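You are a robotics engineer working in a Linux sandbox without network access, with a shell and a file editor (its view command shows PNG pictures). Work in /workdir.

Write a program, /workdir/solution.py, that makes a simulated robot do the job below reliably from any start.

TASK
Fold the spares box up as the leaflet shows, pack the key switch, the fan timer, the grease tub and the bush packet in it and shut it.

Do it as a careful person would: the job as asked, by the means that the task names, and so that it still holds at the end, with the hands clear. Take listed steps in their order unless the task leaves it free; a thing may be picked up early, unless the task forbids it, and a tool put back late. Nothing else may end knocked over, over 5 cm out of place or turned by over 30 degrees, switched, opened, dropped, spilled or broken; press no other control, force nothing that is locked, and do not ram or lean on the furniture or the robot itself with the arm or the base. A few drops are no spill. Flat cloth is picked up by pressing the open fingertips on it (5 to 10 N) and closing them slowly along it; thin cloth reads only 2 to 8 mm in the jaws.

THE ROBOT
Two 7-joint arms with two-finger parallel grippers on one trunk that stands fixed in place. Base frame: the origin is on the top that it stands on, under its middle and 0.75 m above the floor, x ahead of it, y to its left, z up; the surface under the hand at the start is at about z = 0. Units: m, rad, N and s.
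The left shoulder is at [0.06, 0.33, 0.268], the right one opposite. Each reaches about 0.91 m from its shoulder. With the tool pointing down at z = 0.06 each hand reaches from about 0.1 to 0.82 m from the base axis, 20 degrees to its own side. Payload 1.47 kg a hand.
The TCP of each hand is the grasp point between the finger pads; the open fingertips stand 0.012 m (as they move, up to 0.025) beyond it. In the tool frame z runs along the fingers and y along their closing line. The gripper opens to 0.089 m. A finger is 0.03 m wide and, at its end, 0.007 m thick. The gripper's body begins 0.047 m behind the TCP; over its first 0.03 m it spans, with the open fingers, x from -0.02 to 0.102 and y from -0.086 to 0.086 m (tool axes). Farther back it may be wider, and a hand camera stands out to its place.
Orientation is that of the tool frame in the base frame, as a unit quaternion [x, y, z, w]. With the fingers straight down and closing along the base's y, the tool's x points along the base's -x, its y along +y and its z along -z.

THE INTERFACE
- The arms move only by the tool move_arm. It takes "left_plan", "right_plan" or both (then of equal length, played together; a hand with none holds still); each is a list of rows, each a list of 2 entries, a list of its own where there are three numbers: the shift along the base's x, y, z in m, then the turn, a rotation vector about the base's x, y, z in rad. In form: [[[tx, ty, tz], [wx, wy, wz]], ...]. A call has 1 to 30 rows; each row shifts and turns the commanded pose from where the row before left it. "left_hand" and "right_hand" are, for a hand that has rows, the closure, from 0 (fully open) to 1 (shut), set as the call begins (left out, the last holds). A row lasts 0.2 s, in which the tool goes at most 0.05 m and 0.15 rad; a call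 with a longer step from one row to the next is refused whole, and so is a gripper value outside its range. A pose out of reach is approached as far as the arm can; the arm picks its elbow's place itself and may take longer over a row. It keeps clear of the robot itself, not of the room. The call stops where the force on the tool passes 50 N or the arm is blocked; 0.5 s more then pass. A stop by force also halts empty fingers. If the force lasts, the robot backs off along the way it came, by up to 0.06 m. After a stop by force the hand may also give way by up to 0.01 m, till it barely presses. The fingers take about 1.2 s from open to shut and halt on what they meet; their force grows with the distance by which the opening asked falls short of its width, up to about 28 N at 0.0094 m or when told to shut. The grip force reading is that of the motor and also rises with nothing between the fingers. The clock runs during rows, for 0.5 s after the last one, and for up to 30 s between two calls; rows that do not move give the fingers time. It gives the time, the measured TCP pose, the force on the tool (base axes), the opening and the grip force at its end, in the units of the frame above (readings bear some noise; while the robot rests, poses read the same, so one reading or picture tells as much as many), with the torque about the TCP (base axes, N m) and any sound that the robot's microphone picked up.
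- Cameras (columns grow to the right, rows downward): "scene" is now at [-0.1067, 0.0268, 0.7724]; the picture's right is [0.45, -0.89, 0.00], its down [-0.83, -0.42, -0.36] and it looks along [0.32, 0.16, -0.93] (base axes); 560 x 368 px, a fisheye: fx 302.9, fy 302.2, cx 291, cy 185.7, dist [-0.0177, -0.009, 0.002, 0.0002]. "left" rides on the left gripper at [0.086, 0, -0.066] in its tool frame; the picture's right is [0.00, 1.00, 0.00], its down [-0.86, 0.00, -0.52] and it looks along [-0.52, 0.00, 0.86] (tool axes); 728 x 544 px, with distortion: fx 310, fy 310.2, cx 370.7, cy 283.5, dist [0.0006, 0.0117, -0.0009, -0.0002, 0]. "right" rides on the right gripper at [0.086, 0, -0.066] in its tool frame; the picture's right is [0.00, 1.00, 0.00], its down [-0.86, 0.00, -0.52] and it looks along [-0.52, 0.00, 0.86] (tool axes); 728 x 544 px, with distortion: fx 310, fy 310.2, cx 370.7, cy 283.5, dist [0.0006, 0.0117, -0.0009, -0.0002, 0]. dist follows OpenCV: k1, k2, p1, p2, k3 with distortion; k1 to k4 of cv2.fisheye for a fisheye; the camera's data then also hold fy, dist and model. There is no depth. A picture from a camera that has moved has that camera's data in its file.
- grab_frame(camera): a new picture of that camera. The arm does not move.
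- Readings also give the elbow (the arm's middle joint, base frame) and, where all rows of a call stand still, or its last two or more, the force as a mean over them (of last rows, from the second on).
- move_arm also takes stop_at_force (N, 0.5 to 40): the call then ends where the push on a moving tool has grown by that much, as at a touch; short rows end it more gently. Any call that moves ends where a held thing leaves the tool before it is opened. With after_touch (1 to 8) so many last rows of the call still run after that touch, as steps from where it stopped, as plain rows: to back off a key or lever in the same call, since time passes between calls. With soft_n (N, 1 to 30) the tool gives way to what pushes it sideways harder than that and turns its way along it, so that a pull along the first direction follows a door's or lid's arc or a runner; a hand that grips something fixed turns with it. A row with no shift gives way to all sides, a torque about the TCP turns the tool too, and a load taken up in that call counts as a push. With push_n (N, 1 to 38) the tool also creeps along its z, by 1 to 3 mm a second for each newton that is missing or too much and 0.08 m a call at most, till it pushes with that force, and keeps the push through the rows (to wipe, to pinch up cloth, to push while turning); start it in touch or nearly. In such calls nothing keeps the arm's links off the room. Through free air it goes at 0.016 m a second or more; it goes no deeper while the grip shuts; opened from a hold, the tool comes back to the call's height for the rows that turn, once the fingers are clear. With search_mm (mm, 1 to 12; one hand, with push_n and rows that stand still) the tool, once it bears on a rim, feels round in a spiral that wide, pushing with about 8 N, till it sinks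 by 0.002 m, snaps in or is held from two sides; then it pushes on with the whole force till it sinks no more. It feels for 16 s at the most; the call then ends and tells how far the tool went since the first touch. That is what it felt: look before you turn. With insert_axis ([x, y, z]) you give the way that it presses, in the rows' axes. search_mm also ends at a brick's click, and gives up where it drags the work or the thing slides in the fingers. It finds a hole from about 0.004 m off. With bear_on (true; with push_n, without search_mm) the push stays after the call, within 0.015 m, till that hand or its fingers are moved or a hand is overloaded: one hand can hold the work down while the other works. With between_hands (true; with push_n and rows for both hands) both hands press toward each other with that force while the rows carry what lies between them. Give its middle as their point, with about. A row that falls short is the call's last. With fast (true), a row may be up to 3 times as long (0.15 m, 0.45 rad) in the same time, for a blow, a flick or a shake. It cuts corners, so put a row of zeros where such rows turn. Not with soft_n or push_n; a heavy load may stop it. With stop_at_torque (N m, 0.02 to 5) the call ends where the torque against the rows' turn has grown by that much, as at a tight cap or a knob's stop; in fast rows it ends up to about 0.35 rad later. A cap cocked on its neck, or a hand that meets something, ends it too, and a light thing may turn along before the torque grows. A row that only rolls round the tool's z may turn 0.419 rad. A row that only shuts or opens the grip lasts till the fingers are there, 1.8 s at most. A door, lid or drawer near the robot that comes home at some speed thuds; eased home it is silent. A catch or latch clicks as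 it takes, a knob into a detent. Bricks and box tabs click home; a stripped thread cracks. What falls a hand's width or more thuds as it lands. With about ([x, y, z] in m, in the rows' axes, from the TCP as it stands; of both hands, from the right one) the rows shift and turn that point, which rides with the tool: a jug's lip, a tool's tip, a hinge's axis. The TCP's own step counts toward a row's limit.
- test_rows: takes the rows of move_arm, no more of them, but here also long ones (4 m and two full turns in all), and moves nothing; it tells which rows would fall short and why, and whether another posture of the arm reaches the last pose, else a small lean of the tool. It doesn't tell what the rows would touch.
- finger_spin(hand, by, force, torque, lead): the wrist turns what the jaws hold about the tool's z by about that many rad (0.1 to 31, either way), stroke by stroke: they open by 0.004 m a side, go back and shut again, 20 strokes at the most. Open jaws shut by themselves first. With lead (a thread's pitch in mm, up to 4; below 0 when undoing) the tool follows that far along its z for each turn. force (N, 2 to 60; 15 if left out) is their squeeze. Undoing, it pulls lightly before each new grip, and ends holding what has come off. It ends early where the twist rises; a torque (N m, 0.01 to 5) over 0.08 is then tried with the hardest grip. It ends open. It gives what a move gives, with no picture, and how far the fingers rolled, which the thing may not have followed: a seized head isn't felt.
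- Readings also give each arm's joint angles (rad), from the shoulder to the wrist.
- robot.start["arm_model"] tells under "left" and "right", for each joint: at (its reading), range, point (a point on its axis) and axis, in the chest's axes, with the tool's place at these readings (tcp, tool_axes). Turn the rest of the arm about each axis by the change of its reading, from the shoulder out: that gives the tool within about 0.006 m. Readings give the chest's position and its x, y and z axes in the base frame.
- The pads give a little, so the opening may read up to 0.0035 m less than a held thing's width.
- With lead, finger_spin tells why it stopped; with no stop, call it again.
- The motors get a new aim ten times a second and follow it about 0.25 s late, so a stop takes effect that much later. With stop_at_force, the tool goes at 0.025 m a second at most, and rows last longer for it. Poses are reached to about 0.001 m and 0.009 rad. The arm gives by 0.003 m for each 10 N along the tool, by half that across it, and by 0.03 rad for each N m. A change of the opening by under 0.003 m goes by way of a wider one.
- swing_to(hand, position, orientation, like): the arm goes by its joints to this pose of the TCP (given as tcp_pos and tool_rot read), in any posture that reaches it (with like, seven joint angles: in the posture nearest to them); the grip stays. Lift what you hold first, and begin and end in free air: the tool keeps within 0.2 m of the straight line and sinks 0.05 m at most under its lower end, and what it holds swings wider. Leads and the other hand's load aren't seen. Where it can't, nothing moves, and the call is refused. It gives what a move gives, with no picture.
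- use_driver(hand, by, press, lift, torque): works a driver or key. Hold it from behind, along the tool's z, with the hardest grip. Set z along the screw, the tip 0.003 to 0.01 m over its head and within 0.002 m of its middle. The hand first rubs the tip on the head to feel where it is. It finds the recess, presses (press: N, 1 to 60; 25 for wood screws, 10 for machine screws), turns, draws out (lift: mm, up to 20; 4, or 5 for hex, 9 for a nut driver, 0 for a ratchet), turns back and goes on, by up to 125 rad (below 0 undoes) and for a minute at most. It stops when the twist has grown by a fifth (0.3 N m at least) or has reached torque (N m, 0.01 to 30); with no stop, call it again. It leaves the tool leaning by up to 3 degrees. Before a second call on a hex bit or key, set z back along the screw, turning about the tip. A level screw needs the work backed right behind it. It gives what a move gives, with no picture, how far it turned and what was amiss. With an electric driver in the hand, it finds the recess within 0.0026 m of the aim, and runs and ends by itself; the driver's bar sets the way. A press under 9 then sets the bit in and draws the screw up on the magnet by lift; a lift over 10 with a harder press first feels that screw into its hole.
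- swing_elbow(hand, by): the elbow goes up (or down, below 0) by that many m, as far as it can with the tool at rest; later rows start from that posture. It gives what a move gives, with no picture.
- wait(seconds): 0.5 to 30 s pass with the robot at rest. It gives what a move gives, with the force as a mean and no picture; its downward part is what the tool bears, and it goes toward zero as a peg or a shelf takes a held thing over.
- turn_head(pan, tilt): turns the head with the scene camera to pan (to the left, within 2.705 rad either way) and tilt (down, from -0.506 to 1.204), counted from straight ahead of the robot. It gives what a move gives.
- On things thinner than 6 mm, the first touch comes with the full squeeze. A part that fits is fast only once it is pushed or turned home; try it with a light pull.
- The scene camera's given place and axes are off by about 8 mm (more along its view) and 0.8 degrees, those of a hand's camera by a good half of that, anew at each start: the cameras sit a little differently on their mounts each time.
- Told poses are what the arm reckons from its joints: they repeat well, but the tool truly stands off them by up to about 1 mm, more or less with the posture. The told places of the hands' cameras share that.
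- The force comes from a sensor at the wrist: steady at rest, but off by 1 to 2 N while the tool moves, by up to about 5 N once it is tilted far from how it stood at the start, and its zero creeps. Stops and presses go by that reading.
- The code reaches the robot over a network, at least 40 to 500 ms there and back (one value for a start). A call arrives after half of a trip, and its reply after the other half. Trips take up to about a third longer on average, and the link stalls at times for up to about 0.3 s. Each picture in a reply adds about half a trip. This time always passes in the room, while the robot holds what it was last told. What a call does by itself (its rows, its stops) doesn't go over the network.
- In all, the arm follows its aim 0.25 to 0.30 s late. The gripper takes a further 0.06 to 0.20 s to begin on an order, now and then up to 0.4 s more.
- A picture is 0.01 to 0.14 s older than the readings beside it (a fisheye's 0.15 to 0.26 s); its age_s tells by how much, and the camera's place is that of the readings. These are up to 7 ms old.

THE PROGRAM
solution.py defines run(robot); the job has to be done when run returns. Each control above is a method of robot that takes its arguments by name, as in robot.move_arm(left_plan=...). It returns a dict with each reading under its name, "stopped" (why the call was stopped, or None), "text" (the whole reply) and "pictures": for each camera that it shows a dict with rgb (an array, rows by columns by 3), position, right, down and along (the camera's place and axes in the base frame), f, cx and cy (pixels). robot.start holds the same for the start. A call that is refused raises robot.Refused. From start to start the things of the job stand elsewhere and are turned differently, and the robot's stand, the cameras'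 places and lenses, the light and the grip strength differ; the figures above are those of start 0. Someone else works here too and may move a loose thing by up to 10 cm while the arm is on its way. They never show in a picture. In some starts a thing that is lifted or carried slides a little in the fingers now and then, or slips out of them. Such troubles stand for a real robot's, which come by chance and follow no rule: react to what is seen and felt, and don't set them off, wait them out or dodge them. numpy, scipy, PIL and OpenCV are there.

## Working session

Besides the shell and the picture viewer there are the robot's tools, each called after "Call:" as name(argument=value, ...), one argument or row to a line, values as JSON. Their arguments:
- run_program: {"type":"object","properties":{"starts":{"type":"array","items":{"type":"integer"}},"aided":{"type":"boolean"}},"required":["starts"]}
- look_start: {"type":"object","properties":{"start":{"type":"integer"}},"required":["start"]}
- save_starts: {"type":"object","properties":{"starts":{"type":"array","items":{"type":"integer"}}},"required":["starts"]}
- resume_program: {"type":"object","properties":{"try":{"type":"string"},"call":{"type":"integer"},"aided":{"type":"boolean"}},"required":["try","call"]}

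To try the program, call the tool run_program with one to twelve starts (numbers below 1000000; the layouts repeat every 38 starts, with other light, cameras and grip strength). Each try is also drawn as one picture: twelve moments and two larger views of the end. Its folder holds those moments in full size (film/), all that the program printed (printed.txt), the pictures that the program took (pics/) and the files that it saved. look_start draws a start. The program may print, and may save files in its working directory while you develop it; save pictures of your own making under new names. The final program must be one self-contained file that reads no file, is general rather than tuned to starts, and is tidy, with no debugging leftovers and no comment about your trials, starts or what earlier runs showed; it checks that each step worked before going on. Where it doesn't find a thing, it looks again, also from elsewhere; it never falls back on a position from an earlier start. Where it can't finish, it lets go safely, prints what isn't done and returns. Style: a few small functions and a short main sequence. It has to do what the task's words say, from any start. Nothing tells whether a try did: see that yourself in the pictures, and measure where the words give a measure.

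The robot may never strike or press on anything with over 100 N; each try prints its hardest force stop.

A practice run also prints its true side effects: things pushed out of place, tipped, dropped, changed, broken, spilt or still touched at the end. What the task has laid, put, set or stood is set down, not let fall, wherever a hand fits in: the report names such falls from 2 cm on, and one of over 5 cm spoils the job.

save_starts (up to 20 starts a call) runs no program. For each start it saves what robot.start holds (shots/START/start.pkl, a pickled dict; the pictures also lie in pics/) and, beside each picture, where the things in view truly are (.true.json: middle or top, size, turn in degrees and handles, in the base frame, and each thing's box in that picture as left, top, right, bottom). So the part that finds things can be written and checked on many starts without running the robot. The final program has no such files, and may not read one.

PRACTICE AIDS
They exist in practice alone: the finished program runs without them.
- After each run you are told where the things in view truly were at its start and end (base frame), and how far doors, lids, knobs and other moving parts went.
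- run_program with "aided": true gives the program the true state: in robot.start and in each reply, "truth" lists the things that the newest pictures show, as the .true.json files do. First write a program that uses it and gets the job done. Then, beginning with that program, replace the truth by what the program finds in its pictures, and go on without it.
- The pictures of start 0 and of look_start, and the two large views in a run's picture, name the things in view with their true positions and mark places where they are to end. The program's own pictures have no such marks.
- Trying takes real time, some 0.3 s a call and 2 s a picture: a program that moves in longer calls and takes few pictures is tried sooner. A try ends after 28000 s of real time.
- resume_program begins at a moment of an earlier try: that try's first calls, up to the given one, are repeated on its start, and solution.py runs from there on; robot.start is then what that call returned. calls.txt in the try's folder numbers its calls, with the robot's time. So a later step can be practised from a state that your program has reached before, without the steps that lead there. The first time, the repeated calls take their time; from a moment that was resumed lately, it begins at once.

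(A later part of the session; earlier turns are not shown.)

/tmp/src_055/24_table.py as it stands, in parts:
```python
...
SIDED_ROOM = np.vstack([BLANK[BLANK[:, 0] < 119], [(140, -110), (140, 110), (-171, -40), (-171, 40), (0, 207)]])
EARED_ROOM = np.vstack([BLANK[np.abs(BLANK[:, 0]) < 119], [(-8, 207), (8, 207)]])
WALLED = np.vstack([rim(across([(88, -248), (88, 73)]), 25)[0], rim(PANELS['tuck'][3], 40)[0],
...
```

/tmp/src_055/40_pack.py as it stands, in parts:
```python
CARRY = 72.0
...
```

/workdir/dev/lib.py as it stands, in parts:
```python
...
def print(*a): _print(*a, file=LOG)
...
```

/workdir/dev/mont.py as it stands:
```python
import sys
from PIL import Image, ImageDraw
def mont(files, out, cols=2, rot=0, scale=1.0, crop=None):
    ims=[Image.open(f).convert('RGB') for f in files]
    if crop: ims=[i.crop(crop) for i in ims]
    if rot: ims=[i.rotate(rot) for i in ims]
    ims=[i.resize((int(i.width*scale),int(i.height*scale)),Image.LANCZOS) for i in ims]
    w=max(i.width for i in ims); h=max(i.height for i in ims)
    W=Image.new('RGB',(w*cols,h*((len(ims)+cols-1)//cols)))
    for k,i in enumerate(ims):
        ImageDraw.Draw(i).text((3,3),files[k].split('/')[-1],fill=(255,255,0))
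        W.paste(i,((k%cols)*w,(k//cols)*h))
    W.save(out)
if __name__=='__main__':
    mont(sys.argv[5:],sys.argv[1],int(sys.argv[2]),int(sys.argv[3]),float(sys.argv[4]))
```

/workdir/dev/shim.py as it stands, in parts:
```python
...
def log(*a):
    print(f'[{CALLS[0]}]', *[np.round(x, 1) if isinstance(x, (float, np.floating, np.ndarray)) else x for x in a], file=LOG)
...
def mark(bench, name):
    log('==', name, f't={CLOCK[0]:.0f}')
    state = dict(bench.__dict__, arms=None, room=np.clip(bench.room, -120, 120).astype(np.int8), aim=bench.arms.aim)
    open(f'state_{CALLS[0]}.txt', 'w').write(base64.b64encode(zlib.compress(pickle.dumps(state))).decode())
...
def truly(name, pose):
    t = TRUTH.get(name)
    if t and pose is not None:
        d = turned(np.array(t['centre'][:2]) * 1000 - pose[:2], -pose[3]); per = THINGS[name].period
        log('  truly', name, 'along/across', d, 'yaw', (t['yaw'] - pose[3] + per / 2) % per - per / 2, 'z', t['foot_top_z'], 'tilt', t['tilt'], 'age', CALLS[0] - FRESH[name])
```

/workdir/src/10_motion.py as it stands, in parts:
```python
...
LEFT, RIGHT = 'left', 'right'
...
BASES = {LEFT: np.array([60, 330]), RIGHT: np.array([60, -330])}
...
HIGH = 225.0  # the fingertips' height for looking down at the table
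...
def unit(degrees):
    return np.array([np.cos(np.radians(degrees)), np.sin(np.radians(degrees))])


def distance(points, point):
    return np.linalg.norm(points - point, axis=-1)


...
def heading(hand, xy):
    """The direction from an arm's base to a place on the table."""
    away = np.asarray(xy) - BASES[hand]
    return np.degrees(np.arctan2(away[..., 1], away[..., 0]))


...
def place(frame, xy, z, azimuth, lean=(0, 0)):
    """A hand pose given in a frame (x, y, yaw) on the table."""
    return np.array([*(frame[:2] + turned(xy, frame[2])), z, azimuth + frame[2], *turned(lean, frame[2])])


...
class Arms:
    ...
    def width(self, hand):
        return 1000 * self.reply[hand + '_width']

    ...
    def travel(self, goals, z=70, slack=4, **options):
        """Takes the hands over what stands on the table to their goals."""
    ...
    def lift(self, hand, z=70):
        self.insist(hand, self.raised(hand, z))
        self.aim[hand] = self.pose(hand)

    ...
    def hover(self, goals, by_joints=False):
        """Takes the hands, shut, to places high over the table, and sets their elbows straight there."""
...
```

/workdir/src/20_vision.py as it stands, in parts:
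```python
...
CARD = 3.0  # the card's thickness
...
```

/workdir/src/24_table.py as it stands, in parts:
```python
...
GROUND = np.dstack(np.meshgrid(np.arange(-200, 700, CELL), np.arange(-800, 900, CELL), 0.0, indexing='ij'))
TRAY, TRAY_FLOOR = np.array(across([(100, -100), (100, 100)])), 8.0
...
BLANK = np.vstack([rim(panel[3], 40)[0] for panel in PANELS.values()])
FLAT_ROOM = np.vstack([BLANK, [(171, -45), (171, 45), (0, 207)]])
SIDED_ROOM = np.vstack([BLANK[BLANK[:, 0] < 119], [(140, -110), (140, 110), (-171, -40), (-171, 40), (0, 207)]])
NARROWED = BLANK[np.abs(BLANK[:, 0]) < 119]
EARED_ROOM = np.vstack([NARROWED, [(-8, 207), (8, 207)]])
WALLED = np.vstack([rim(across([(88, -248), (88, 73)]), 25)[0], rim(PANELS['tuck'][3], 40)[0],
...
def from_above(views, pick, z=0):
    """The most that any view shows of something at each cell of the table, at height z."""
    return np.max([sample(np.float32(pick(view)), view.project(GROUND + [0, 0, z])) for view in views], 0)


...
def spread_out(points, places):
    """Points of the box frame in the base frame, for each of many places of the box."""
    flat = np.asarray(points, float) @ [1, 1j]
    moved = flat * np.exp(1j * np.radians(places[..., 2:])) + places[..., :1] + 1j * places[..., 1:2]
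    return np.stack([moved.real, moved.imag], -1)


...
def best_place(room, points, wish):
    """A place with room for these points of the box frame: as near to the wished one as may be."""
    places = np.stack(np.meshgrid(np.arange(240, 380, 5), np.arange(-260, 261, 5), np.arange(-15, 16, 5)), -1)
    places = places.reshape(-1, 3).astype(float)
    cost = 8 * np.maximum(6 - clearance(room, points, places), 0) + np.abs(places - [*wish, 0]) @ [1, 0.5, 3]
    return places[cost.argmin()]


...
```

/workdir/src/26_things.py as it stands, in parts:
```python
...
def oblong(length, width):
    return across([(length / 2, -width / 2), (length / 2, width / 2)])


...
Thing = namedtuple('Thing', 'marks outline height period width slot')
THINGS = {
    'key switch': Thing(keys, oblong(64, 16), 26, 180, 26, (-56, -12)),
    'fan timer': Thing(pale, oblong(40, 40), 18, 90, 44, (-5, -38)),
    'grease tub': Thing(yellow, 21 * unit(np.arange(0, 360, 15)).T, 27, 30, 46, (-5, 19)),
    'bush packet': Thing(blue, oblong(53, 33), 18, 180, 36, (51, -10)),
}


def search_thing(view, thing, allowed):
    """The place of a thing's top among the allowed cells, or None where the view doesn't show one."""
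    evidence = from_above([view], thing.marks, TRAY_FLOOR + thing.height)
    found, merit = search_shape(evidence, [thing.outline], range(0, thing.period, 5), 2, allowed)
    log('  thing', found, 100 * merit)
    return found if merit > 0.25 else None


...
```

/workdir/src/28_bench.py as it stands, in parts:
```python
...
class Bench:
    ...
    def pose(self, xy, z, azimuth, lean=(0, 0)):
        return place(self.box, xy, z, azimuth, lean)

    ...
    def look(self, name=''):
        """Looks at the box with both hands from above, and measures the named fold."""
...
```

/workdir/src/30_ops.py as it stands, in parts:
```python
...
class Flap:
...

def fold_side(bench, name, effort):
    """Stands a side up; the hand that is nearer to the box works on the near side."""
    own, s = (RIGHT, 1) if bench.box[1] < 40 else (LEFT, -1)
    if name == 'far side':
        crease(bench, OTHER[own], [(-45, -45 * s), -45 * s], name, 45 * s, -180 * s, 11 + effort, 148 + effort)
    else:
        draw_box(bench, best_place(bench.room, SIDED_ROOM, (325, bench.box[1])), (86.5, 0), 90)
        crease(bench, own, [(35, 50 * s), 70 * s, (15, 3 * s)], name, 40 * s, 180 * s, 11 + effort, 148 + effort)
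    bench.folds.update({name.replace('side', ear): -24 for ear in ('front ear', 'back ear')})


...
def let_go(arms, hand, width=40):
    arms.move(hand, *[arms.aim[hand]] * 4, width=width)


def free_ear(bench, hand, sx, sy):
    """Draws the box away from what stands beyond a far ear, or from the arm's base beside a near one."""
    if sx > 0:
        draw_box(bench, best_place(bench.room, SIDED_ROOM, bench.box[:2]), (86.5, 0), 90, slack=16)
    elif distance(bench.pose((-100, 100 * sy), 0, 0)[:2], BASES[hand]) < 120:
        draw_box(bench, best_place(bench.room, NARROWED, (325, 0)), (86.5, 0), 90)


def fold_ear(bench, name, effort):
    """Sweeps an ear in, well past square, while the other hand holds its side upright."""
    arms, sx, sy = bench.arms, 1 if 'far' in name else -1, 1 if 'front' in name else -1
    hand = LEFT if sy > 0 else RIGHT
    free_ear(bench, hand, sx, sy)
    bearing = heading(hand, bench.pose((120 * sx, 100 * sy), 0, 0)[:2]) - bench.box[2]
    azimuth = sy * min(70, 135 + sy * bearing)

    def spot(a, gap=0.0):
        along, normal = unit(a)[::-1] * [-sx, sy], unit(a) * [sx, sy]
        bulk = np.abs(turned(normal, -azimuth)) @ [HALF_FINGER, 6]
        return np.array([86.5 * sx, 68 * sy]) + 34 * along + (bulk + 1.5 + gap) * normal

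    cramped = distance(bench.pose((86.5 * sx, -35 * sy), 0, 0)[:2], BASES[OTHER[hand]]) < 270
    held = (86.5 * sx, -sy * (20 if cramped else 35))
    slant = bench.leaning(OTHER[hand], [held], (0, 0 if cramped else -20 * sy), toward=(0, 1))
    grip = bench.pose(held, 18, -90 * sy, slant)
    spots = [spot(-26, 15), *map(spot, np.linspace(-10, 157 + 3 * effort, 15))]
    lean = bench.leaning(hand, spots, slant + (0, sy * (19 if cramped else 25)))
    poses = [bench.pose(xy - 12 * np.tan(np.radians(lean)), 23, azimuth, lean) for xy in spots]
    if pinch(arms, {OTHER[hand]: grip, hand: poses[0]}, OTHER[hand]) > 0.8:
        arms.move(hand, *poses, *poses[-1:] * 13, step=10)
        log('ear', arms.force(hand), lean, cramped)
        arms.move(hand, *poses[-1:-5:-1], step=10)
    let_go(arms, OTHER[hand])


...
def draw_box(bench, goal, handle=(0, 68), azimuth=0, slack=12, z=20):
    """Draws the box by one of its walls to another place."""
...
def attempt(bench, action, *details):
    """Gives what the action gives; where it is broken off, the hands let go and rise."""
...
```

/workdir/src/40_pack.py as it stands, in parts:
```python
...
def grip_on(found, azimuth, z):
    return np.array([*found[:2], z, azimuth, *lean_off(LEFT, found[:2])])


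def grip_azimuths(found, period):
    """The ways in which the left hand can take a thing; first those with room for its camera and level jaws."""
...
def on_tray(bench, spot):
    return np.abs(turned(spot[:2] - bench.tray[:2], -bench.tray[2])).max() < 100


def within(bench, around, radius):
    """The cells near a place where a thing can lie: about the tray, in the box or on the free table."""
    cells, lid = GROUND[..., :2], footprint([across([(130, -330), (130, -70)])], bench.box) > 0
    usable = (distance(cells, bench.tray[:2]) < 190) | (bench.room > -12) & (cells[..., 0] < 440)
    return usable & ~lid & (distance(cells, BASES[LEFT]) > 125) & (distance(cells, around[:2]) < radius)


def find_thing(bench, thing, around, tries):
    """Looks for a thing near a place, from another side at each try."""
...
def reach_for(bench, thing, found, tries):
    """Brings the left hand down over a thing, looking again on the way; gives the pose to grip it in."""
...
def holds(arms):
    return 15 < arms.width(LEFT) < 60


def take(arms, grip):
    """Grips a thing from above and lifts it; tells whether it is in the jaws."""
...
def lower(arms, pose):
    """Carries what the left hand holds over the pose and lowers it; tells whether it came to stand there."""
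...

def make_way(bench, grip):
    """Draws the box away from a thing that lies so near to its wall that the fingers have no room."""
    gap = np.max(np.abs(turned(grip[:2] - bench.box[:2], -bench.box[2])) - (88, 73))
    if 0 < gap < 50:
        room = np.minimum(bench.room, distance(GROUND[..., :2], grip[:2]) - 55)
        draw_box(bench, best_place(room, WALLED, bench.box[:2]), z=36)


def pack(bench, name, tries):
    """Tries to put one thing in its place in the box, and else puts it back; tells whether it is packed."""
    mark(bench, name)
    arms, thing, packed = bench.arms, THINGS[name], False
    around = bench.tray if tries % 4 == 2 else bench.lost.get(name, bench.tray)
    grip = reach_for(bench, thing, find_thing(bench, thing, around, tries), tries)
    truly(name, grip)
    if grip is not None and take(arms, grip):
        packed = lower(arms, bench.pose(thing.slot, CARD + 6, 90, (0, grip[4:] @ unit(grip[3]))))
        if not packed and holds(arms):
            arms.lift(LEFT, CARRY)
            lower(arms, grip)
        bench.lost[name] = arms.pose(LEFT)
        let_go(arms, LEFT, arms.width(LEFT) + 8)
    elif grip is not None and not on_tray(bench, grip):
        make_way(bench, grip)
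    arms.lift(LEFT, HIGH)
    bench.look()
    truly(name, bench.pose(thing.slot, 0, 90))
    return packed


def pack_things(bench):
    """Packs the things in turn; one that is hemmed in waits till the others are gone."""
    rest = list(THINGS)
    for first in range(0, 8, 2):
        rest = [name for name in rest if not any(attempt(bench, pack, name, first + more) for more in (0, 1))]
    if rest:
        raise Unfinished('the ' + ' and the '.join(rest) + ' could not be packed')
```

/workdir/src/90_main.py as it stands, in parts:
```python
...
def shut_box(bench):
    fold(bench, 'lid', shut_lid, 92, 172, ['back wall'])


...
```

```bash
cd /workdir; sed -n '/== near side/,/== near back ear/p' runs/058_start219/log.txt | cut -c1-330; sed -n '/== near side/,/== near back ear/p' runs/058_start409/log.txt | grep -E 'stopped|pressed|fit' | cut -c1-330 | head -5;  sed -n '/== front wall/,/edge/p' runs/058_start186/log.txt | cut -c1-250 | head; python3 - <<'E'
import json,numpy as np
np.set_printoptions(precision=2,suppress=True,linewidth=200)
for n,cs in ((219,(141,142,143,144,145,167,168,169)),(409,(156,157,158))):
  for l in open(f'runs/058_start{n}/raw.txt'):
    r=json.loads(l)
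    if r['call'] in cs and 'left_tcp_pos' in r:
        print(n,r['call'],r['name'],'L',np.round(np.array(r['left_tcp_pos'])*1e3),np.array(r['left_joint angles']),'R',np.round(np.array(r['right_tcp_pos'])*1e3),np.array(r['right_joint angles']),np.round(np.array(r['right_elbow'])*1e3))
E
cat dev/kin.py; ls runs/058_start219/pics | tail -75 | grep png | tr '\n' ' '
```

```text
[133] == near side t=264
[133] carry [ 240. -190.   -5.]
[136] pinch 2.9 [-0.3  0.5 -0.5]
[142]   fit q=88 [ 238.8 -190.5   -4.7] err [-1.2  0.5  0.3] FS=85/86 FFE=-13/-12 FBE=-12/-12
[143]   > stopped in row 19 (left hand): the force on the tool passed its limit at 50 N (the readings are from after the stop) (hand on the other arm); the commanded pose is now the measured one
[149] pressed [-3.3  5.5 25.1] [ 278.5 -144.8    4.1   65.3   14.8    2. ]
[150] bear [-3.   9.6 34.6] [ 278.6 -144.9    4.    65.4   14.6    1.7]
[157] edge 0.3 [-3.  0.] [-10.6   0.3   1.3]
[158] lifted 12 [ 8.7 -3.8] -1.1
[159] lifted 27 [11.9 -6.2] -1.6
[160] lifted 63 [17.3 -6.9] -0.8
[161]   pried
[166] held 150.8 [-4.3 -2.3  7.4]
[168]   > stopped in row 8 (left hand): the force on the tool passed its limit at 57 N (the readings are from after the stop) (hand on the other arm); the commanded pose is now the measured one
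[172] scan 520 [235 232 230 238 241 242 241 248 263 363 528 507 289]
[172]   fit q=89 [ 240.6 -191.4   -3.7] err [-1.4 -0.4  0.3] FS=85/86 NS=83/84 FFE=-12/-12 NFE=-12/-12 FBE=-11/-12 NBE=-11
[172] == near back ear t=338
[156]   fit q=96 [ 244.4 -179.4   -0.1] err [-0.6 -0.4 -0.1] FS=84/85 FFE=-11/-11 FBE=-11/-11
[157]   > stopped in row 19 (right hand): the force on the tool passed its limit at 50 N (the readings are from after the stop) (hand on the other arm); the commanded pose is now the measured one
[163] pressed [-3.3  4.8 24.9] [ 280.6 -130.8    4.2   69.8   14.7    2.6]
[185]   fit q=96 [ 246.3 -181.     0.5] err [-0.7 -1.  -0.5] FS=83/85 NS=85/85 FFE=-11/-11 NFE=-11/-11 FBE=-10/-11 NBE=-12
[204] == front wall t=392
[210] pressed [-4.1 -0.5 26.1] [ 327.5 -229.9    3.8    3.9    3.7  -22.9]
[211] bear [-0.8  3.  19.5] [ 327.6 -229.9    4.     3.9    3.7  -22.9]
[213]   > stopped in row 5 (right hand): the force on the tool passed its limit at 51 N (the readings are from after the stop); the commanded pose is now the measured one
[218] edge 0.7 [-2.5 -0.1] [-0.4  6.6  1.8]
219 143 move_arm L [ 270. -121.  158.] [0.85 0.18 0.23 2.04 0.16 0.93 2.12] R [ 225. -208.  165.] [ 1.23 -1.14 -0.58  2.93 -0.51  1.32 -1.81] [   3. -573.  430.]
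219 144 move_arm L [ 283. -145.   34.] [0.85 0.54 0.22 1.91 0.16 0.81 2.06] R [  88. -137.   31.] [ 1.68 -0.47 -0.38  3.12 -0.32  0.58 -1.43] [  90. -416.  551.]
219 145 move_arm L [ 284. -143.   31.] [0.84 0.54 0.23 1.92 0.18 0.8  2.05] R [  87. -136.   30.] [ 1.67 -0.48 -0.37  3.13 -0.34  0.56 -1.42] [  88. -420.  550.]
219 167 move_arm L [ 288. -147.   27.] [0.85 0.56 0.22 1.91 0.17 0.79 2.06] R [ 122. -140.   69.] [ 1.54 -0.71 -0.41  3.1  -0.37  0.81 -1.55] [  77. -485.  521.]
219 168 move_arm L [ 272. -134.  169.] [0.87 0.29 0.22 1.84 0.13 1.15 2.24] R [ 233. -212.  190.] [ 1.27 -1.11 -0.49  2.85 -0.52  1.4  -1.82] [  12. -568.  440.]
219 169 move_arm L [ 244. -136.  249.] [ 0.96  0.08  0.25  1.89 -0.04  1.16  2.7 ] R [ 274. -349.  249.] [-0.32 -0.98  0.18  2.71  0.13  1.41  1.42] [-141. -253.  473.]
409 157 move_arm L [ 267. -115.  160.] [0.87 0.16 0.22 2.05 0.14 0.95 2.21] R [ 222. -202.  163.] [ 1.35 -1.15 -0.63  2.91 -0.57  1.36 -1.78] [  34. -581.  427.]
409 158 move_arm L [ 285. -128.   30.] [0.83 0.51 0.21 1.98 0.21 0.77 2.08] R [  89. -138.   31.] [ 1.77 -0.49 -0.53  3.12 -0.45  0.61 -1.44] [ 106. -422.  547.]
"""Rough arm model: IK with J3 = 0 and sphere clearances."""
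import numpy as np
from scipy.spatial.transform import Rotation as Rot
def tool(az, lx=0, ly=0):
    return (Rot.from_rotvec(np.radians([-ly, lx, 0])) * Rot.from_euler('z', az, degrees=True)).as_matrix() @ np.diag([1., -1, -1])
SH = {'left': np.array([0.06, 0.33, 0.268]), 'right': np.array([0.06, -0.33, 0.268])}
L1, L2 = np.hypot(0.293, 0.0525), np.hypot(0.3425, 0.0775)
def arm(h, tcp, R):
    """returns dict of joint points, J4, J7"""
    S = SH[h]; z = R[:, 2]; P7 = tcp - z * 0.247
    g = S - P7; g[2] = 0; g = g - z * (g @ z); g /= np.linalg.norm(g)
    for _ in range(12):
        W = P7 + 0.076 * g
        d = W - S; D = np.linalg.norm(d); e = d / D
        rad = np.array([d[0], d[1], 0]); rad /= np.linalg.norm(rad)
        n = np.cross([0, 0, 1], rad); up = np.cross(e, n)
        a = np.clip((L1**2 - L2**2 + D * D) / (2 * D), -L1, L1)
        E = S + a * e + np.sqrt(L1**2 - a * a) * up
        f = (W - E) / L2
        ang = np.arctan2(0.0775, 0.3425)
        f5 = Rot.from_rotvec(n * ang).apply(f)
        K = W - f5 * 0.3425
        g2 = -(f5 - z * (f5 @ z))
        if np.linalg.norm(g2) > 1e-3:
            g2 /= np.linalg.norm(g2)
            if g2 @ g < -0.3: g2 = -g2
            g = g * 0.5 + g2 * 0.5; g /= np.linalg.norm(g)
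    inner = np.arccos(np.clip((L1**2 + L2**2 - D * D) / (2 * L1 * L2), -1, 1))
    j4 = np.pi - inner + np.arctan2(0.0525, 0.293) + ang
    j7 = np.degrees(np.arccos(np.clip(-g @ R[:, 0], -1, 1)))
    return dict(S=S, E=E, K=K, W=W, P7=P7, j4=j4, j7=j7, D=D)
def seg(a, b, r, n): return [[*(a + (b - a) * t), r] for t in np.linspace(0, 1, n)]
def spheres(h, tcp, R, width=0.0):
    k = arm(h, tcp, R); T = lambda *p: tcp + R @ np.array(p)
    body = seg(k['S'] * [1, 1, 0], k['S'], 0.06, 8) + seg(k['S'], k['E'], 0.06, 8)
    fore = seg(k['K'], k['W'], 0.048, 10) + seg(k['W'], k['P7'], 0.05, 3) + seg(k['P7'], T(0, 0, -0.15), 0.043, 4)
    hand = []
    for y in (-0.017, 0.017): hand += seg(T(0, y, -0.075), T(0, y, -0.13), 0.033, 3)
    hand += [[*T(0.086, 0, -0.075), 0.02], [*T(0.06, 0, -0.1), 0.012]]
    for s in (-1, 1):
        hand += seg(T(0, s * (width / 2 + 0.003), 0.01), T(0, s * (width / 2 + 0.008), -0.03), 0.012, 3)
        hand += [[*T(0, s * (width * 0.45 + 0.03), -0.055), 0.015]]
    return np.array(body), np.array(fore), np.array(hand), k
def gap(a, b):
    return (np.linalg.norm(a[:, None, :3] - b[None, :, :3], axis=2) - a[:, None, 3] - b[None, :, 3]).min()
POLE = np.array(seg(np.array([0, 0, 0.]), np.array([0, 0, 0.6]), 0.03, 20))
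def check(L, Rr, wl=0, wr=0):
    """L, Rr: (tcp, R). returns dict of margins in mm / deg"""
    lb, lf, lh, lk = spheres('left', *L, wl); rb, rf, rh, rk = spheres('right', *Rr, wr)
    l, r = np.vstack([lf, lh]), np.vstack([rf, rh])
    return dict(arms=1e3 * min(gap(l, r), gap(l, rb), gap(r, lb)), hands=1e3 * gap(lh, rh), ownL=1e3 * gap(lh, lb[:8]), ownR=1e3 * gap(rh, rb[:8]),
                pole=1e3 * min(gap(l, POLE), gap(r, POLE)), j4L=np.degrees(3.159 - lk['j4']), j4R=np.degrees(3.159 - rk['j4']), j7L=175 - lk['j7'], j7R=175 - rk['j7'])
if __name__ == '__main__':
    A = np.array; far = (A([0.3, 0.35, 0.25]), tool(180))
    pr = lambda t, d: print(t, {k: round(float(v)) for k, v in d.items()})
    k = arm('right', A([0.3, -0.15, 0.03]), tool(0)); print(k['j4'], k['j7'], k['E'], '(2.852, 39)')
    k = arm('right', A([0.4526, -0.094, 0.2367]), tool(180)); print(k['j4'], k['j7'], k['E'], '(2.063, 149, .095 -.309 .563)')
    for p, R in (([0.234, -0.277], tool(180)), ([0.23, -0.278], tool(90)), ([0.186, -0.291], tool(180, 24, 7)), ([0.153, -0.302], tool(0, 24, 7)), ([0.124, 0], tool(180)), ([0.074, 0], tool(0))):
        pr(p, check(far, (A([*p, 0.03]), R)))
    Rr = (A([0.3, -0.15, 0.03]), tool(0))
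    pr('hh', check((A([0.3, -0.072, 0.03]), tool(180)), Rr))
    pr('hh2', check((A([0.168, -0.134, 0.03]), tool(180)), Rr))
    pr('ob', check((A([0.146, -0.236, 0.03]), tool(180)), (A([0.3, -0.55, 0.25]), tool(180))))
627_left.png 630_left.png 632_left.png 642_left.png 643_right.png 647_left.png 650_left.png 655_left.png 656_right.png 661_left.png 664_left.png 669_left.png 670_right.png 673_left.png 676_left.png 680_left.png 681_right.png 685_left.png 688_left.png 690_left.png 693_left.png 698_left.png 699_right.png 703_left.png 706_left.png 708_left.png 711_left.png 716_left.png 717_right.png 721_left.png 724_left.png 726_left.png 729_left.png 731_left.png 734_left.png 736_left.png 742_left.png 743_right.png 
```

```bash
cd /workdir; cat > dev/moved.py <<'E'
import json,sys,re,glob,numpy as np
for d in sum([sorted(glob.glob(f'/workdir/runs/{a}*')) for a in sys.argv[1:]],[]):
    marks=[(int(m.group(1)),m.group(2)) for m in re.finditer(r'\[(\d+)\] == (.*?) t=',open(d+'/log.txt').read())]
    last={}; out=[]
    for l in open(d+'/raw.txt'):
        r=json.loads(l)
        for t in r.get('truth') or []:
            if t['name'] in ('box leaflet','spares tray'):
                c=np.array(t['centre'][:2])*1e3; n=t['name']
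                if n in last and np.linalg.norm(c-last[n][0])>1.5: out.append((n[-4:],last[n][1],r['call'],[m for k,m in marks if k<r['call']][-1:],(c-last[n][0]).round().astype(int).tolist()))
                last[n]=(c,r['call'])
    print(d[-12:],*out)
E
python3 dev/moved.py 058 055; sed -n '/== near front ear/,/== far wing/p' runs/058_start186/log.txt | cut -c1-200 | head -24
```

```text
058_start186 ('flet', 26, 31, [], [11, -5])
058_start219 ('flet', 25, 32, [], [5, -1])
058_start286
058_start294
058_start409 ('flet', 25, 33, [], [6, -1]) ('flet', 36, 44, [], [6, 1])
058_start447 ('flet', 33, 41, [], [2, 1])
055_start151
055_start152
055_start153
055_start156
055_start157
055_start163
055_start165
055_start168
055_start173
055_start177
055_start179
055_start186 ('flet', 22, 31, [], [10, -5])
[182] == near front ear t=345
[185] pinch 2.9 [ 0.2  0.  -0.1]
[187] ear [ 4.8 11.  -0.4] [ 0. 19.] True
[193] scan 572 [521 526 521 508 501 503 530 547]
[193]   fit q=95 [ 324.6 -167.7    1.8] err [-0.4  1.3 -0.2] FS=82/83 NS=82/82 FFE=94/94 NFE=84/85 FBE=98/97 NBE=90/90
[193] == near front ear t=368
[196] pinch 2.9 [ 0.2  0.  -0.1]
[198] ear [ 4.6 13.2 -0.1] [ 0. 19.] True
[204] scan 573 [524 525 525 515 504 505 532 553]
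[204]   fit q=96 [ 321.4 -174.2    3.7] err [-0.6  0.8 -0.3] FS=82/83 NS=82/82 FFE=94/94 NFE=88/89 FBE=98/97 NBE=90/90
[204] == front wall t=392
[210] pressed [-4.1 -0.5 26.1] [ 327.5 -229.9    3.8    3.9    3.7  -22.9]
[211] bear [-0.8  3.  19.5] [ 327.6 -229.9    4.     3.9    3.7  -22.9]
[213]   > stopped in row 5 (right hand): the force on the tool passed its limit at 51 N (the readings are from after the stop); the commanded pose is now the measured one
[218] edge 0.7 [-2.5 -0.1] [-0.4  6.6  1.8]
[221]   loosened FW=1.1 IW=1.4 WT=1.4
[227] edge 0.7 [-1.7 -0.3] [-0.2  6.1  2.3]
[228] lifted 12 [ 5.2 -0.8] -2.9
[229] lifted 21 [ 6.4 -1.5] -4.0
[230] lifted 27 [ 6.7 -1.7] -5.3
[231] lifted 33 [ 7.5 -2. ] -6.2
[232] lifted 39 [ 6.6 -1.5] -7.3
[233] lifted 48 [ 4.5 -1.9] -8.7
[234] lifted 63 [ 1.7 -1.6] -9.8
```

```bash
cd /workdir; P=runs/058_start219/pics; ls $P/*.png | awk -F/ '{print $NF}' | awk -F_ '$1>555 && $1<612' | tr '\n' ' '; python3 dev/mont.py /tmp/m/t.png 3 0 0.8 $(ls $P/*_left.png | awk -F/ '{split($NF,a,"_"); if (a[1]>=570 && a[1]<=592) print}' | head -4) $P/647_left.png $P/661_left.png
```

```text
564_left.png 565_right.png 568_left.png 571_left.png 573_left.png 583_left.png 584_right.png 588_left.png 591_left.png 593_left.png 596_left.png 598_left.png 601_left.png 603_left.png 
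```

View /tmp/m/t.png

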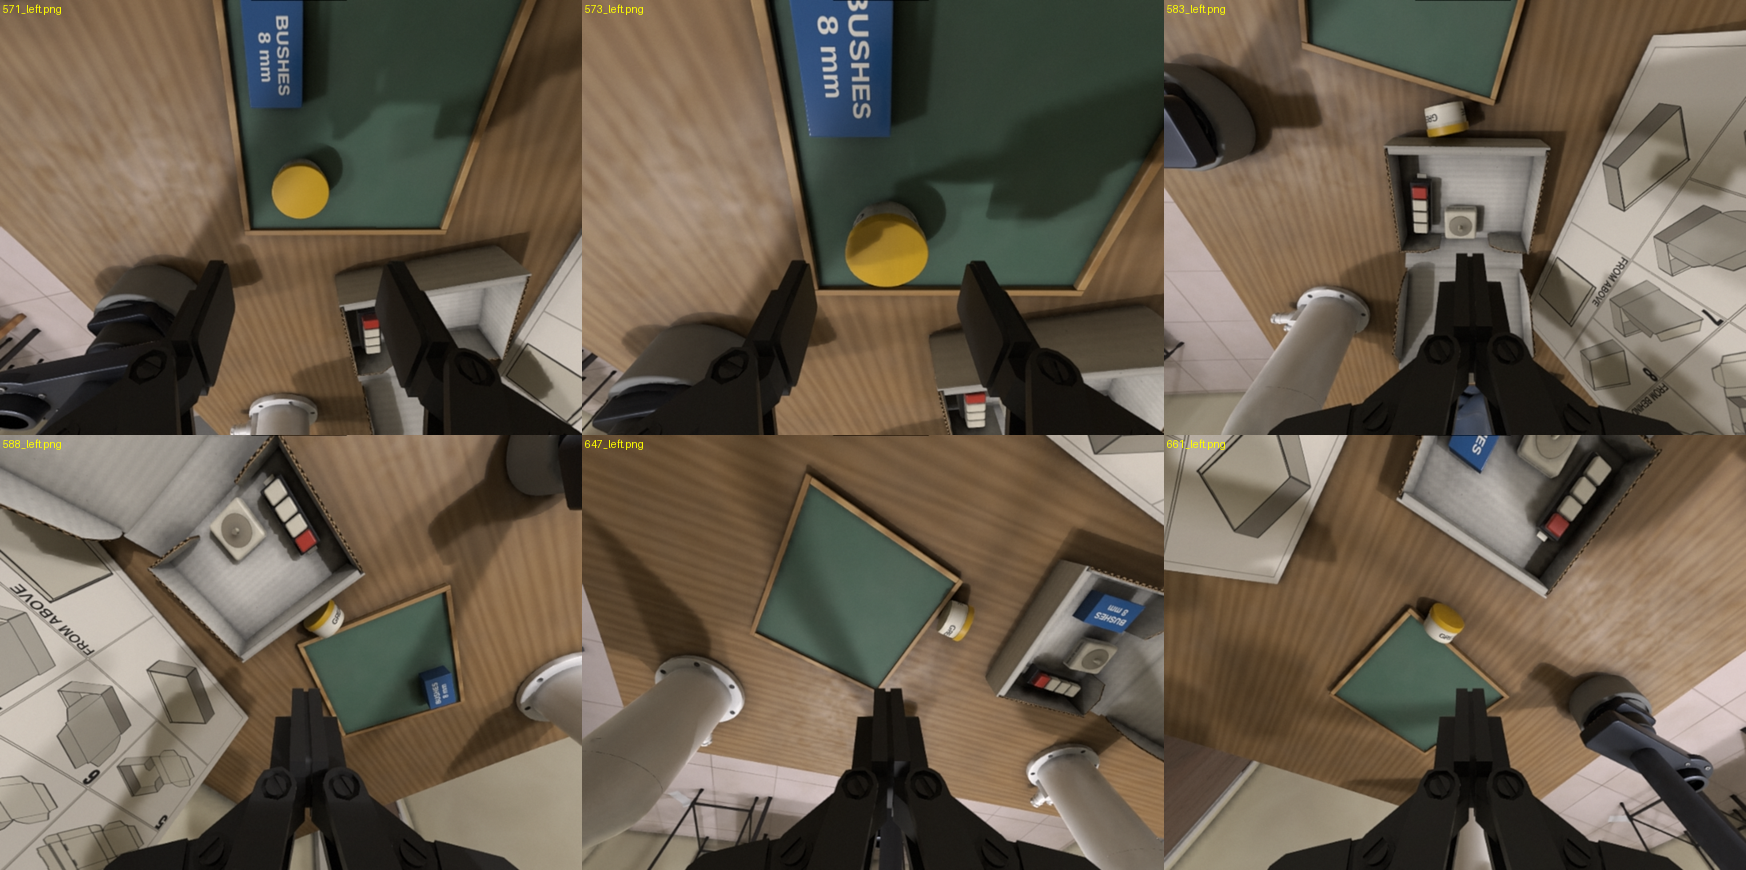

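```bash
cd /workdir; python3 - <<'E'
p='src/24_table.py'; s=open(p).read()
s=s.replace("NARROWED = BLANK[np.abs(BLANK[:, 0]) < 119]\nEARED_ROOM = np.vstack([NARROWED, [(-8, 207), (8, 207)]])",
"EARED_ROOM = np.vstack([BLANK[np.abs(BLANK[:, 0]) < 119], [(-8, 207), (8, 207)]])")
s=s.replace("SIDED_ROOM = np.vstack([BLANK[BLANK[:, 0] < 119], [","SIDED = BLANK[BLANK[:, 0] < 119]\nSIDED_ROOM = np.vstack([SIDED, [")
open(p,'w').write(s)
p='src/30_ops.py'; s=open(p).read()
old=s[s.index('def free_ear'):s.index('def fold_ear')]
s=s.replace(old,'')
s=s.replace("    free_ear(bench, hand, sx, sy)\n","    draw_by_side(bench, bench.box[:2], near_part=sx < 0)\n")
s=s.replace("        draw_box(bench, best_place(bench.room, SIDED_ROOM, (325, bench.box[1])), (86.5, 0), 90)\n","        draw_by_side(bench, (325, bench.box[1]), near_part=True)\n")
s=s.replace('''def fold_side(''','''def draw_by_side(bench, wish, near_part):
    """Draws the box to a place with room all round; for a near part, keeping off the arms' bases comes first."""
    goal = best_place(bench.room, SIDED_ROOM, wish)
    if near_part and distance(spread_out([(-100, 100), (-100, -100)], goal), list(BASES.values())).min() < 120:
        goal = best_place(bench.room, SIDED, (325, 0))
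    draw_box(bench, goal, (86.5, 0), 90)


def fold_side(''')
open(p,'w').write(s)
E
bash dev/mk.sh; python3 dev/dry.py 29 5 27 2>&1 | cut -c1-260
echo; for d in runs/04[5-9]_* runs/05[0-8]_*; do [ -f $d/log.txt ] || continue; grep -q 'survey' <(head -c 600 $d/log.txt) || continue; grep -q '== bush packet' $d/log.txt || continue; echo -n "${d##*/}:"; awk '/== (key|fan|grease|bush)/{f=$3} /== lid/{f=""} f && /left the tool/{printf "%s(r%s)", f, $6}' $d/log.txt; echo -n " "; done | sed 's/_start/_/g'; echo; python3 - <<'E'
import json,numpy as np
np.set_printoptions(precision=1,suppress=True,linewidth=200)
for l in open('/workdir/runs/058_start186/raw.txt'):
    r=json.loads(l)
    if 209<=r['call']<=215: print(r['call'],r['opts'],'L',np.array(r['left_tcp_pos'])*1e3,np.array(r['left_contact_force']),'R',np.array(r['right_tcp_pos'])*1e3,np.array(r['right_contact_force']))
E
```

```text
layout 29 058_start447
   far side {'arms': 8} [ 310. -130.   47.] [ 198. -218.   20.] ['attempt:1159', 'fold_side:895']
   near wing {'arms': 15} [335. -31. 249.] [ 298. -238.  249.] ['look:665']
   back wall {'j4R': -4} [371.  -8.  68.] [ 251. -330.   42.] ['attempt:1159', 'lift_lid:1082']
   calls 427 clock 808 [(240, -175, 0), (280, -160, -5), (245, -180, 0), (240, -186, 0), (240, -70, 0), (325, -85, -10)]
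layout 5 055_start157
   calls 397 clock 749 [(275, -165, -10), (275, -171, -15), (305, -75, 0), (350, -70, 0)]
layout 27 055_start179
   calls 407 clock 772 [(260, -165, 0), (285, -160, 0), (285, -161, 0), (300, -40, -5), (320, -40, 0)]

045_1: 045_10: 045_13: 045_15: 045_23:key(r1)grease(r7) 045_29: 045_31: 045_34: 045_5: 045_7: 047_1: 047_13: 048_11:key(r1) 048_12: 048_14: 048_2: 048_22: 048_27: 048_29: 048_3: 048_4: 048_6:fan(r1) 048_8: 048_9: 049_100: 049_101: 049_102: 049_104: 049_108: 049_92: 049_93: 049_95: 049_96: 053_109: 053_111: 053_112:bush(r16) 053_114: 053_115: 053_119: 053_121: 053_124: 053_132: 053_135: 053_144:bush(r9) 055_151: 055_152: 055_153:bush(r9) 055_156: 055_157: 055_163: 055_165: 055_168: 055_173: 055_177: 055_179: 055_186:key(r1) 058_186:key(r1)key(r1) 058_219:grease(r9) 058_286: 058_294: 058_409: 058_447: 
209 {} L [308.4  14.8  29.8] [-0.2 -0.4  0.2] R [ 329.  -239.2   26.1] [-3.8 -0.4 22.4]
210 {} L [308.4  14.8  29.8] [-0.3 -0.3  0.3] R [ 329.  -239.2   25.9] [-4.1 -0.5 26.1]
211 {'push_n': 25.7161962226892, 'bear_on': True} L [308.4  14.8  29.8] [-0.2 -0.4  0.3] R [ 329.1 -239.2   26.1] [-0.8  3.  19.5]
212 {'stop_at_force': 2.0} L [308.5  15.3  24.7] [-0.3 -0.2  0.5] R [ 329.3 -239.1   25.8] [-6.6 -0.9 31.6]
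213 {} L [310.2   6.2  25. ] [-0.2  0.5  0.2] R [ 329.9 -239.5   26.1] [-0.7 -0.7  7.6]
214 {} L [310.2   6.   24.6] [-1.   4.9  3.5] R [ 330.1 -239.2   26.1] [-1.1  0.1  7.7]
215 {} L [310.2   5.1  24.7] [-0.5  5.8  3. ] R [ 330.2 -239.6   26.4] [-0.4 -0.8  7.5]
```

```bash
cd /workdir; cp -r src /tmp/src_058b; python3 - <<'E'
p='src/26_things.py'; s=open(p).read()
s=s.replace('''(51, -10)),
}
''','''(51, -10)),
}
# The edge of the tub's lid, as it shows from straight above where the tub lies on its side.
LID_EDGE = Thing(yellow, oblong(9, 42), 26, 180, 46, None)
''')
open(p,'w').write(s)
p='src/40_pack.py'; s=open(p).read()
old=s[s.index('def pack(bench'):s.index('def pack_things')]
new='''def crosswise(spot):
    """The azimuth that is square to the left arm's reach at a place."""
    bearing = heading(LEFT, spot[:2])
    return bearing - np.copysign(90, bearing)


def lying_tub(bench, found):
    """Looks straight down on the tub; where it lies on its side, gives its middle and the way that its lid faces."""
    azimuth = crosswise(found)
    bench.arms.hover({LEFT: np.array([*(found[:2] - 86 * unit(azimuth)), 160, azimuth, 0, 0])})
    view = bench.view(LEFT)
    edge = search_thing(view, LID_EDGE, within(bench, found, 60))
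    if edge is None:
        return None
    body = from_above([view], pale, TRAY_FLOOR + LID_EDGE.height)
    middles = [np.array([*(edge[:2] - 11 * unit(facing)), facing]) for facing in edge[2] + np.array([0, 180])]
    return max(middles, key=lambda middle: body[distance(GROUND[..., :2], middle[:2]) < 10].mean())


def right_tub(bench, tub):
    """Takes a lying tub by its round wall and tips it back onto its bottom, on the tray."""
    arms, azimuth, aside = bench.arms, grip_azimuths(tub, 180)[0], crosswise(bench.tray)
    grip = grip_on(tub, azimuth, 14 + TRAY_FLOOR * on_tray(bench, tub)) + [0, 0, 0, 0, *(15 * unit(tub[2]))]
    truly('grease tub', grip)
    arms.travel({LEFT: grip + [0, 0, 46, 0, 0, 0]}, z=130, width=68)
    if not take(arms, grip):
        return make_way(bench, grip)
    lower(arms, np.array([*bench.tray[:2], 26, aside, *(-28 * (unit(tub[2]) @ unit(azimuth)) * unit(aside))]))
    bench.lost['grease tub'] = arms.pose(LEFT)
    let_go(arms, LEFT, 68)


def put_in(bench, name, grip):
    """Puts a thing in its place in the box, and else puts it back; tells whether it is packed."""
    arms = bench.arms
    if not take(arms, grip):
        return not on_tray(bench, grip) and make_way(bench, grip)
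    packed = lower(arms, bench.pose(THINGS[name].slot, CARD + 6, 90, (0, grip[4:] @ unit(grip[3]))))
    if not packed and holds(arms):
        arms.lift(LEFT, CARRY)
        lower(arms, grip)
    bench.lost[name] = arms.pose(LEFT)
    let_go(arms, LEFT, arms.width(LEFT) + 8)
    return packed


def pack(bench, name, tries):
    """Makes one try at finding and packing a thing; tells whether it is packed."""
    mark(bench, name)
    thing, packed = THINGS[name], False
    found = find_thing(bench, thing, bench.tray if tries % 4 == 2 else bench.lost.get(name, bench.tray), tries)
    tub = lying_tub(bench, found) if name == 'grease tub' and name in bench.lost and found is not None else None
    if tub is None:
        grip = reach_for(bench, thing, found, tries)
        truly(name, grip)
        packed = grip is not None and put_in(bench, name, grip)
    elif tries > 1:
        right_tub(bench, tub)
    bench.arms.lift(LEFT, HIGH)
    bench.look()
    truly(name, bench.pose(thing.slot, 0, 90))
    return packed


'''
s=s.replace(old,new); open(p,'w').write(s)
E
sed -i 's/    if not take(arms, grip):\n        return not on_tray/XX/' src/40_pack.py
python3 - <<'E'
p='/workdir/src/40_pack.py'; s=open(p).read()
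s=s.replace('''        return not on_tray(bench, grip) and make_way(bench, grip)
''','''        make_way(bench, grip)
        return False
''').replace('''    if not take(arms, grip):
        return make_way(bench, grip)
    lower(arms, np.array([*bench.tray[:2], 26, aside, *(-28 * (unit(tub[2]) @ unit(azimuth)) * unit(aside))]))
    bench.lost['grease tub'] = arms.pose(LEFT)
    let_go(arms, LEFT, 68)
''','''    if take(arms, grip):
        lower(arms, np.array([*bench.tray[:2], 26, aside, *(-28 * (unit(tub[2]) @ unit(azimuth)) * unit(aside))]))
        bench.lost['grease tub'] = arms.pose(LEFT)
        let_go(arms, LEFT, 68)
    else:
        make_way(bench, grip)
''').replace("    if 0 < gap < 50:","    if 0 < gap < 50 and not on_tray(bench, grip):")
open(p,'w').write(s)
E
cat > dev/e90.py <<'E'

def go(bench):
    try:
        log(attempt(bench, pack, 'grease tub', 1))
        log(attempt(bench, pack, 'bush packet', 0))
        for tries in range(2, 8):
            if attempt(bench, pack, 'grease tub', tries): break
        shut_box(bench)
    except Exception:
        log(traceback.format_exc())
E
bash dev/mk.sh e90 058_start219 530; sed -n 528,532p runs/058_start219/calls.txt
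```

```text
528 1021.3 s swing_to
529 1021.5 s grab_frame
530 1021.8 s grab_frame
531 1026.3 s move_arm
532 1027.2 s move_arm
```

Call:
resume_program(
  try="058_start219",
  call=530,
  aided=true,
)

```text
start 219: the program ran to its end; ended at 1232 s after 123 calls; force stops 2, the hardest at 57 N; side effects: none; picture: runs/059_start219/film.png
truly, at the start (base frame, m): spares box middle [0.129, -0.16, 0.002], turned -88.0 degrees; key switch middle [0.305, 0.176, 0.022], turned 165.0 degrees; spares box inside top [0.131, -0.16, 0.003], turned -88.0 degrees; fan timer middle [0.297, 0.085, 0.024], turned 165.0 degrees; grease tub middle [0.204, 0.104, 0.022], turned 165.0 degrees; bush packet middle [0.21, 0.195, 0.019], turned -105.0 degrees; box leaflet middle [0.535, -0.149, 0.133], turned -102.0 degrees; spares box lid flap middle [0.396, -0.152, 0.002], turned to 0.0 degrees (shut 90.0, open 0.0); spares box left lid wing middle [0.312, -0.055, 0.002], turned to 0.0 degrees (shut 90.0, open 0.0); spares box lid middle [0.312, -0.154, 0.002], turned to 0.0 degrees (shut 90.0, open 0.0); rim cap middle [0.392, 0.185, 0.645], turned -90.0 degrees; rim cap middle [0.392, 0.14, 0.645], turned -90.0 degrees; rim cap middle [0.392, 0.23, 0.645], turned -90.0 degrees; spares tray middle [0.259, 0.136, 0.007], turned 165.0 degrees; spares box back wall middle [0.223, -0.157, 0.002], turned to -0.0 degrees (shut 90.0, open 0.0); spares box left back ear middle [0.219, -0.048, 0.002], turned to 0.0 degrees (shut 90.0, open 0.0)
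truly, at the end (base frame, m): spares box inside top [0.303, -0.101, 0.003], turned -179.0 degrees; spares box wall top middle [0.302, -0.031, 0.047], turned to 85.4 degrees (shut 90.0, open 0.0); spares box lid middle [0.303, -0.106, 0.043], turned to 95.1 degrees (shut 90.0, open 0.0); spares box inner wall middle [0.302, -0.035, 0.025], turned to 93.7 degrees (shut 90.0, open 0.0); spares box front wall middle [0.302, -0.028, 0.024], turned to 89.4 degrees (shut 90.0, open 0.0); spares box lid flap middle [0.302, -0.039, 0.022], turned to 84.6 degrees (shut 90.0, open 0.0); spares box back wall middle [0.305, -0.172, 0.024], turned to 87.7 degrees (shut 90.0, open 0.0); spares box right lid wing middle [0.221, -0.106, 0.026], turned to 87.6 degrees (shut 90.0, open 0.0); spares box left lid wing middle [0.386, -0.103, 0.026], turned to 87.6 degrees (shut 90.0, open 0.0); spares box right side middle [0.217, -0.101, 0.024], turned to 89.7 degrees (shut 90.0, open 0.0); spares box left side middle [0.39, -0.098, 0.024], turned to 89.8 degrees (shut 90.0, open 0.0); box leaflet middle [0.541, -0.15, 0.133], turned -100.0 degrees; spares tray middle [0.259, 0.136, 0.007], turned 165.0 degrees; rim cap middle [0.392, -0.28, 0.645], turned -90.0 degrees; rim cap middle [0.392, -0.325, 0.645], turned -90.0 degrees; blue work shorts middle [0.341, -0.605, 0.029], its own corners (two of the hem, then the upper outer ends) [[0.306, -0.651, 0.002], [0.403, -0.64, 0.001], [0.408, -0.646, 0.035], [0.341, -0.692, 0.001]], the middle of its top edge [0.429, -0.593, 0.055], 24% lying open
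truly, parts that move: spares box lid flap turns from 90 (shut) to 0 (open) degrees: 0 at the start, 0 to 135.8 on the way, 84.6 at the end; spares box left lid wing turns from 90 (shut) to 0 (open) degrees: 0 at the start, 0 to 149.3 on the way, 87.6 at the end; spares box lid turns from 90 (shut) to 0 (open) degrees: 0 at the start, -0.2 to 95.1 on the way, 95.1 at the end; spares box back wall turns from 90 (shut) to 0 (open) degrees: -0 at the start, -0.8 to 90.8 on the way, 87.7 at the end; spares box left back ear turns from 90 (shut) to 0 (open) degrees: 0 at the start, -28 to 168.6 on the way, 91.7 at the end; spares box right lid wing turns from 90 (shut) to 0 (open) degrees: 0 at the start, 0 to 148.8 on the way, 87.6 at the end; spares box right back ear turns from 90 (shut) to 0 (open) degrees: 0 at the start, -26.9 to 160.6 on the way, 89.4 at the end; spares box left side turns from 90 (shut) to 0 (open) degrees: 0 at the start, -0.1 to 146.8 on the way, 89.8 at the end
```

```bash
cd /workdir; sed '/== lid/q' runs/059_start219/log.txt | grep -v -E 'scan|fit q' | cut -c1-170; ls runs/059_start219/pics/*_left.png | xargs -n1 basename | tr '\n' ' '
```

```text
[530] == grease tub t=1022
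[533]   thing [276.  -8.  25.] 44.7
[537]   thing [280.  -4. 105.] 66.4
[542]   truly grease tub along/across [77.8 16.5] yaw 8.5 z [-0.009, 0.053] tilt 83 age 0
[542] False
[542] == bush packet t=1039
[545]   thing [208. 180. 175.] 44.8
[548]   thing [208. 196.  85.] 65.1
[551]   thing [208. 196.  70.] 74.8
[553]   still 98.8
[553]   truly bush packet along/across [0.3 2.2] yaw 5.0 z [0.008, 0.03] tilt 0 age 0
[554] down [ 208.   196.    14.  -110.     2.4   -2.2] 14.9 [-0.6  1.1  1.7]
[555] grip 36.5 [-0.4  1.1  2.4]
[557] carried 36.5 [-0.7  1.5  0.3] [ 350.2 -105.2   71.8   89.5   -0.1    1.5]
[558] set 1.4 36.5 [-0.4  1.4  1.6]
[565]   truly bush packet along/across [-2.  -0.6] yaw 0.4 z [0.003, 0.025] tilt 0 age 0
[565] True
[565] == grease tub t=1084
[568]   thing [280.  -8.  15.] 31.2
[572]   thing [280.  -4. 105.] 65.0
[572]   truly grease tub along/across [ 4.7 -0.4] yaw -7.0 z [-0.009, 0.053] tilt 83 age 0
[575] down [277.2   6.6  14.  -75.    3.9 -14.5] 17.1 [-0.5  1.9  1.4]
[576] grip 45.6 [-0.8  1.3  1.5]
[578] carried 45.6 [-0.9  1.1  1. ] [263.7 133.1  71.8  46.  -19.5 -20.5]
[579] set 0.1 45.6 [-1.5  1.5  2.8]
[585]   truly grease tub along/across [204.4  37.7] yaw -5.2 z [0.008, 0.036] tilt 0 age 0
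[585] == grease tub t=1123
[588]   thing [252. 124.  15.] 89.5
[591]   thing [252.  68. 175.] 1.1
[594]   thing [252. 124.  15.] 91.7
[596]   still 89.2
[596]   truly grease tub along/across [ 0.  -1.4] yaw 11.0 z [0.008, 0.036] tilt 0 age 0
[597] down [252. 124.  14.  45.   0.  -0.] 14.4 [-0.4  1.1  1.2]
[598] grip 45.6 [-0.6  1.1  1.5]
[600] carried 45.6 [-0.8  1.2  0.9] [295.9 -80.8  71.9  91.5   0.1  -0.2]
[601] set 0.6 45.6 [-0.9  0.9  2.3]
[607]   truly grease tub along/across [-1.4 -1.9] yaw 10.8 z [0.003, 0.031] tilt 0 age 0
[607] == lid t=1161
590_left.png 594_left.png 598_left.png 602_left.png 605_left.png 608_left.png 610_left.png 622_left.png 626_left.png 630_left.png 642_left.png 646_left.png 649_left.png 653_left.png 655_left.png 665_left.png 678_left.png 680_left.png 684_left.png 687_left.png 690_left.png 697_left.png 700_left.png 706_left.png 709_left.png 712_left.png 
```

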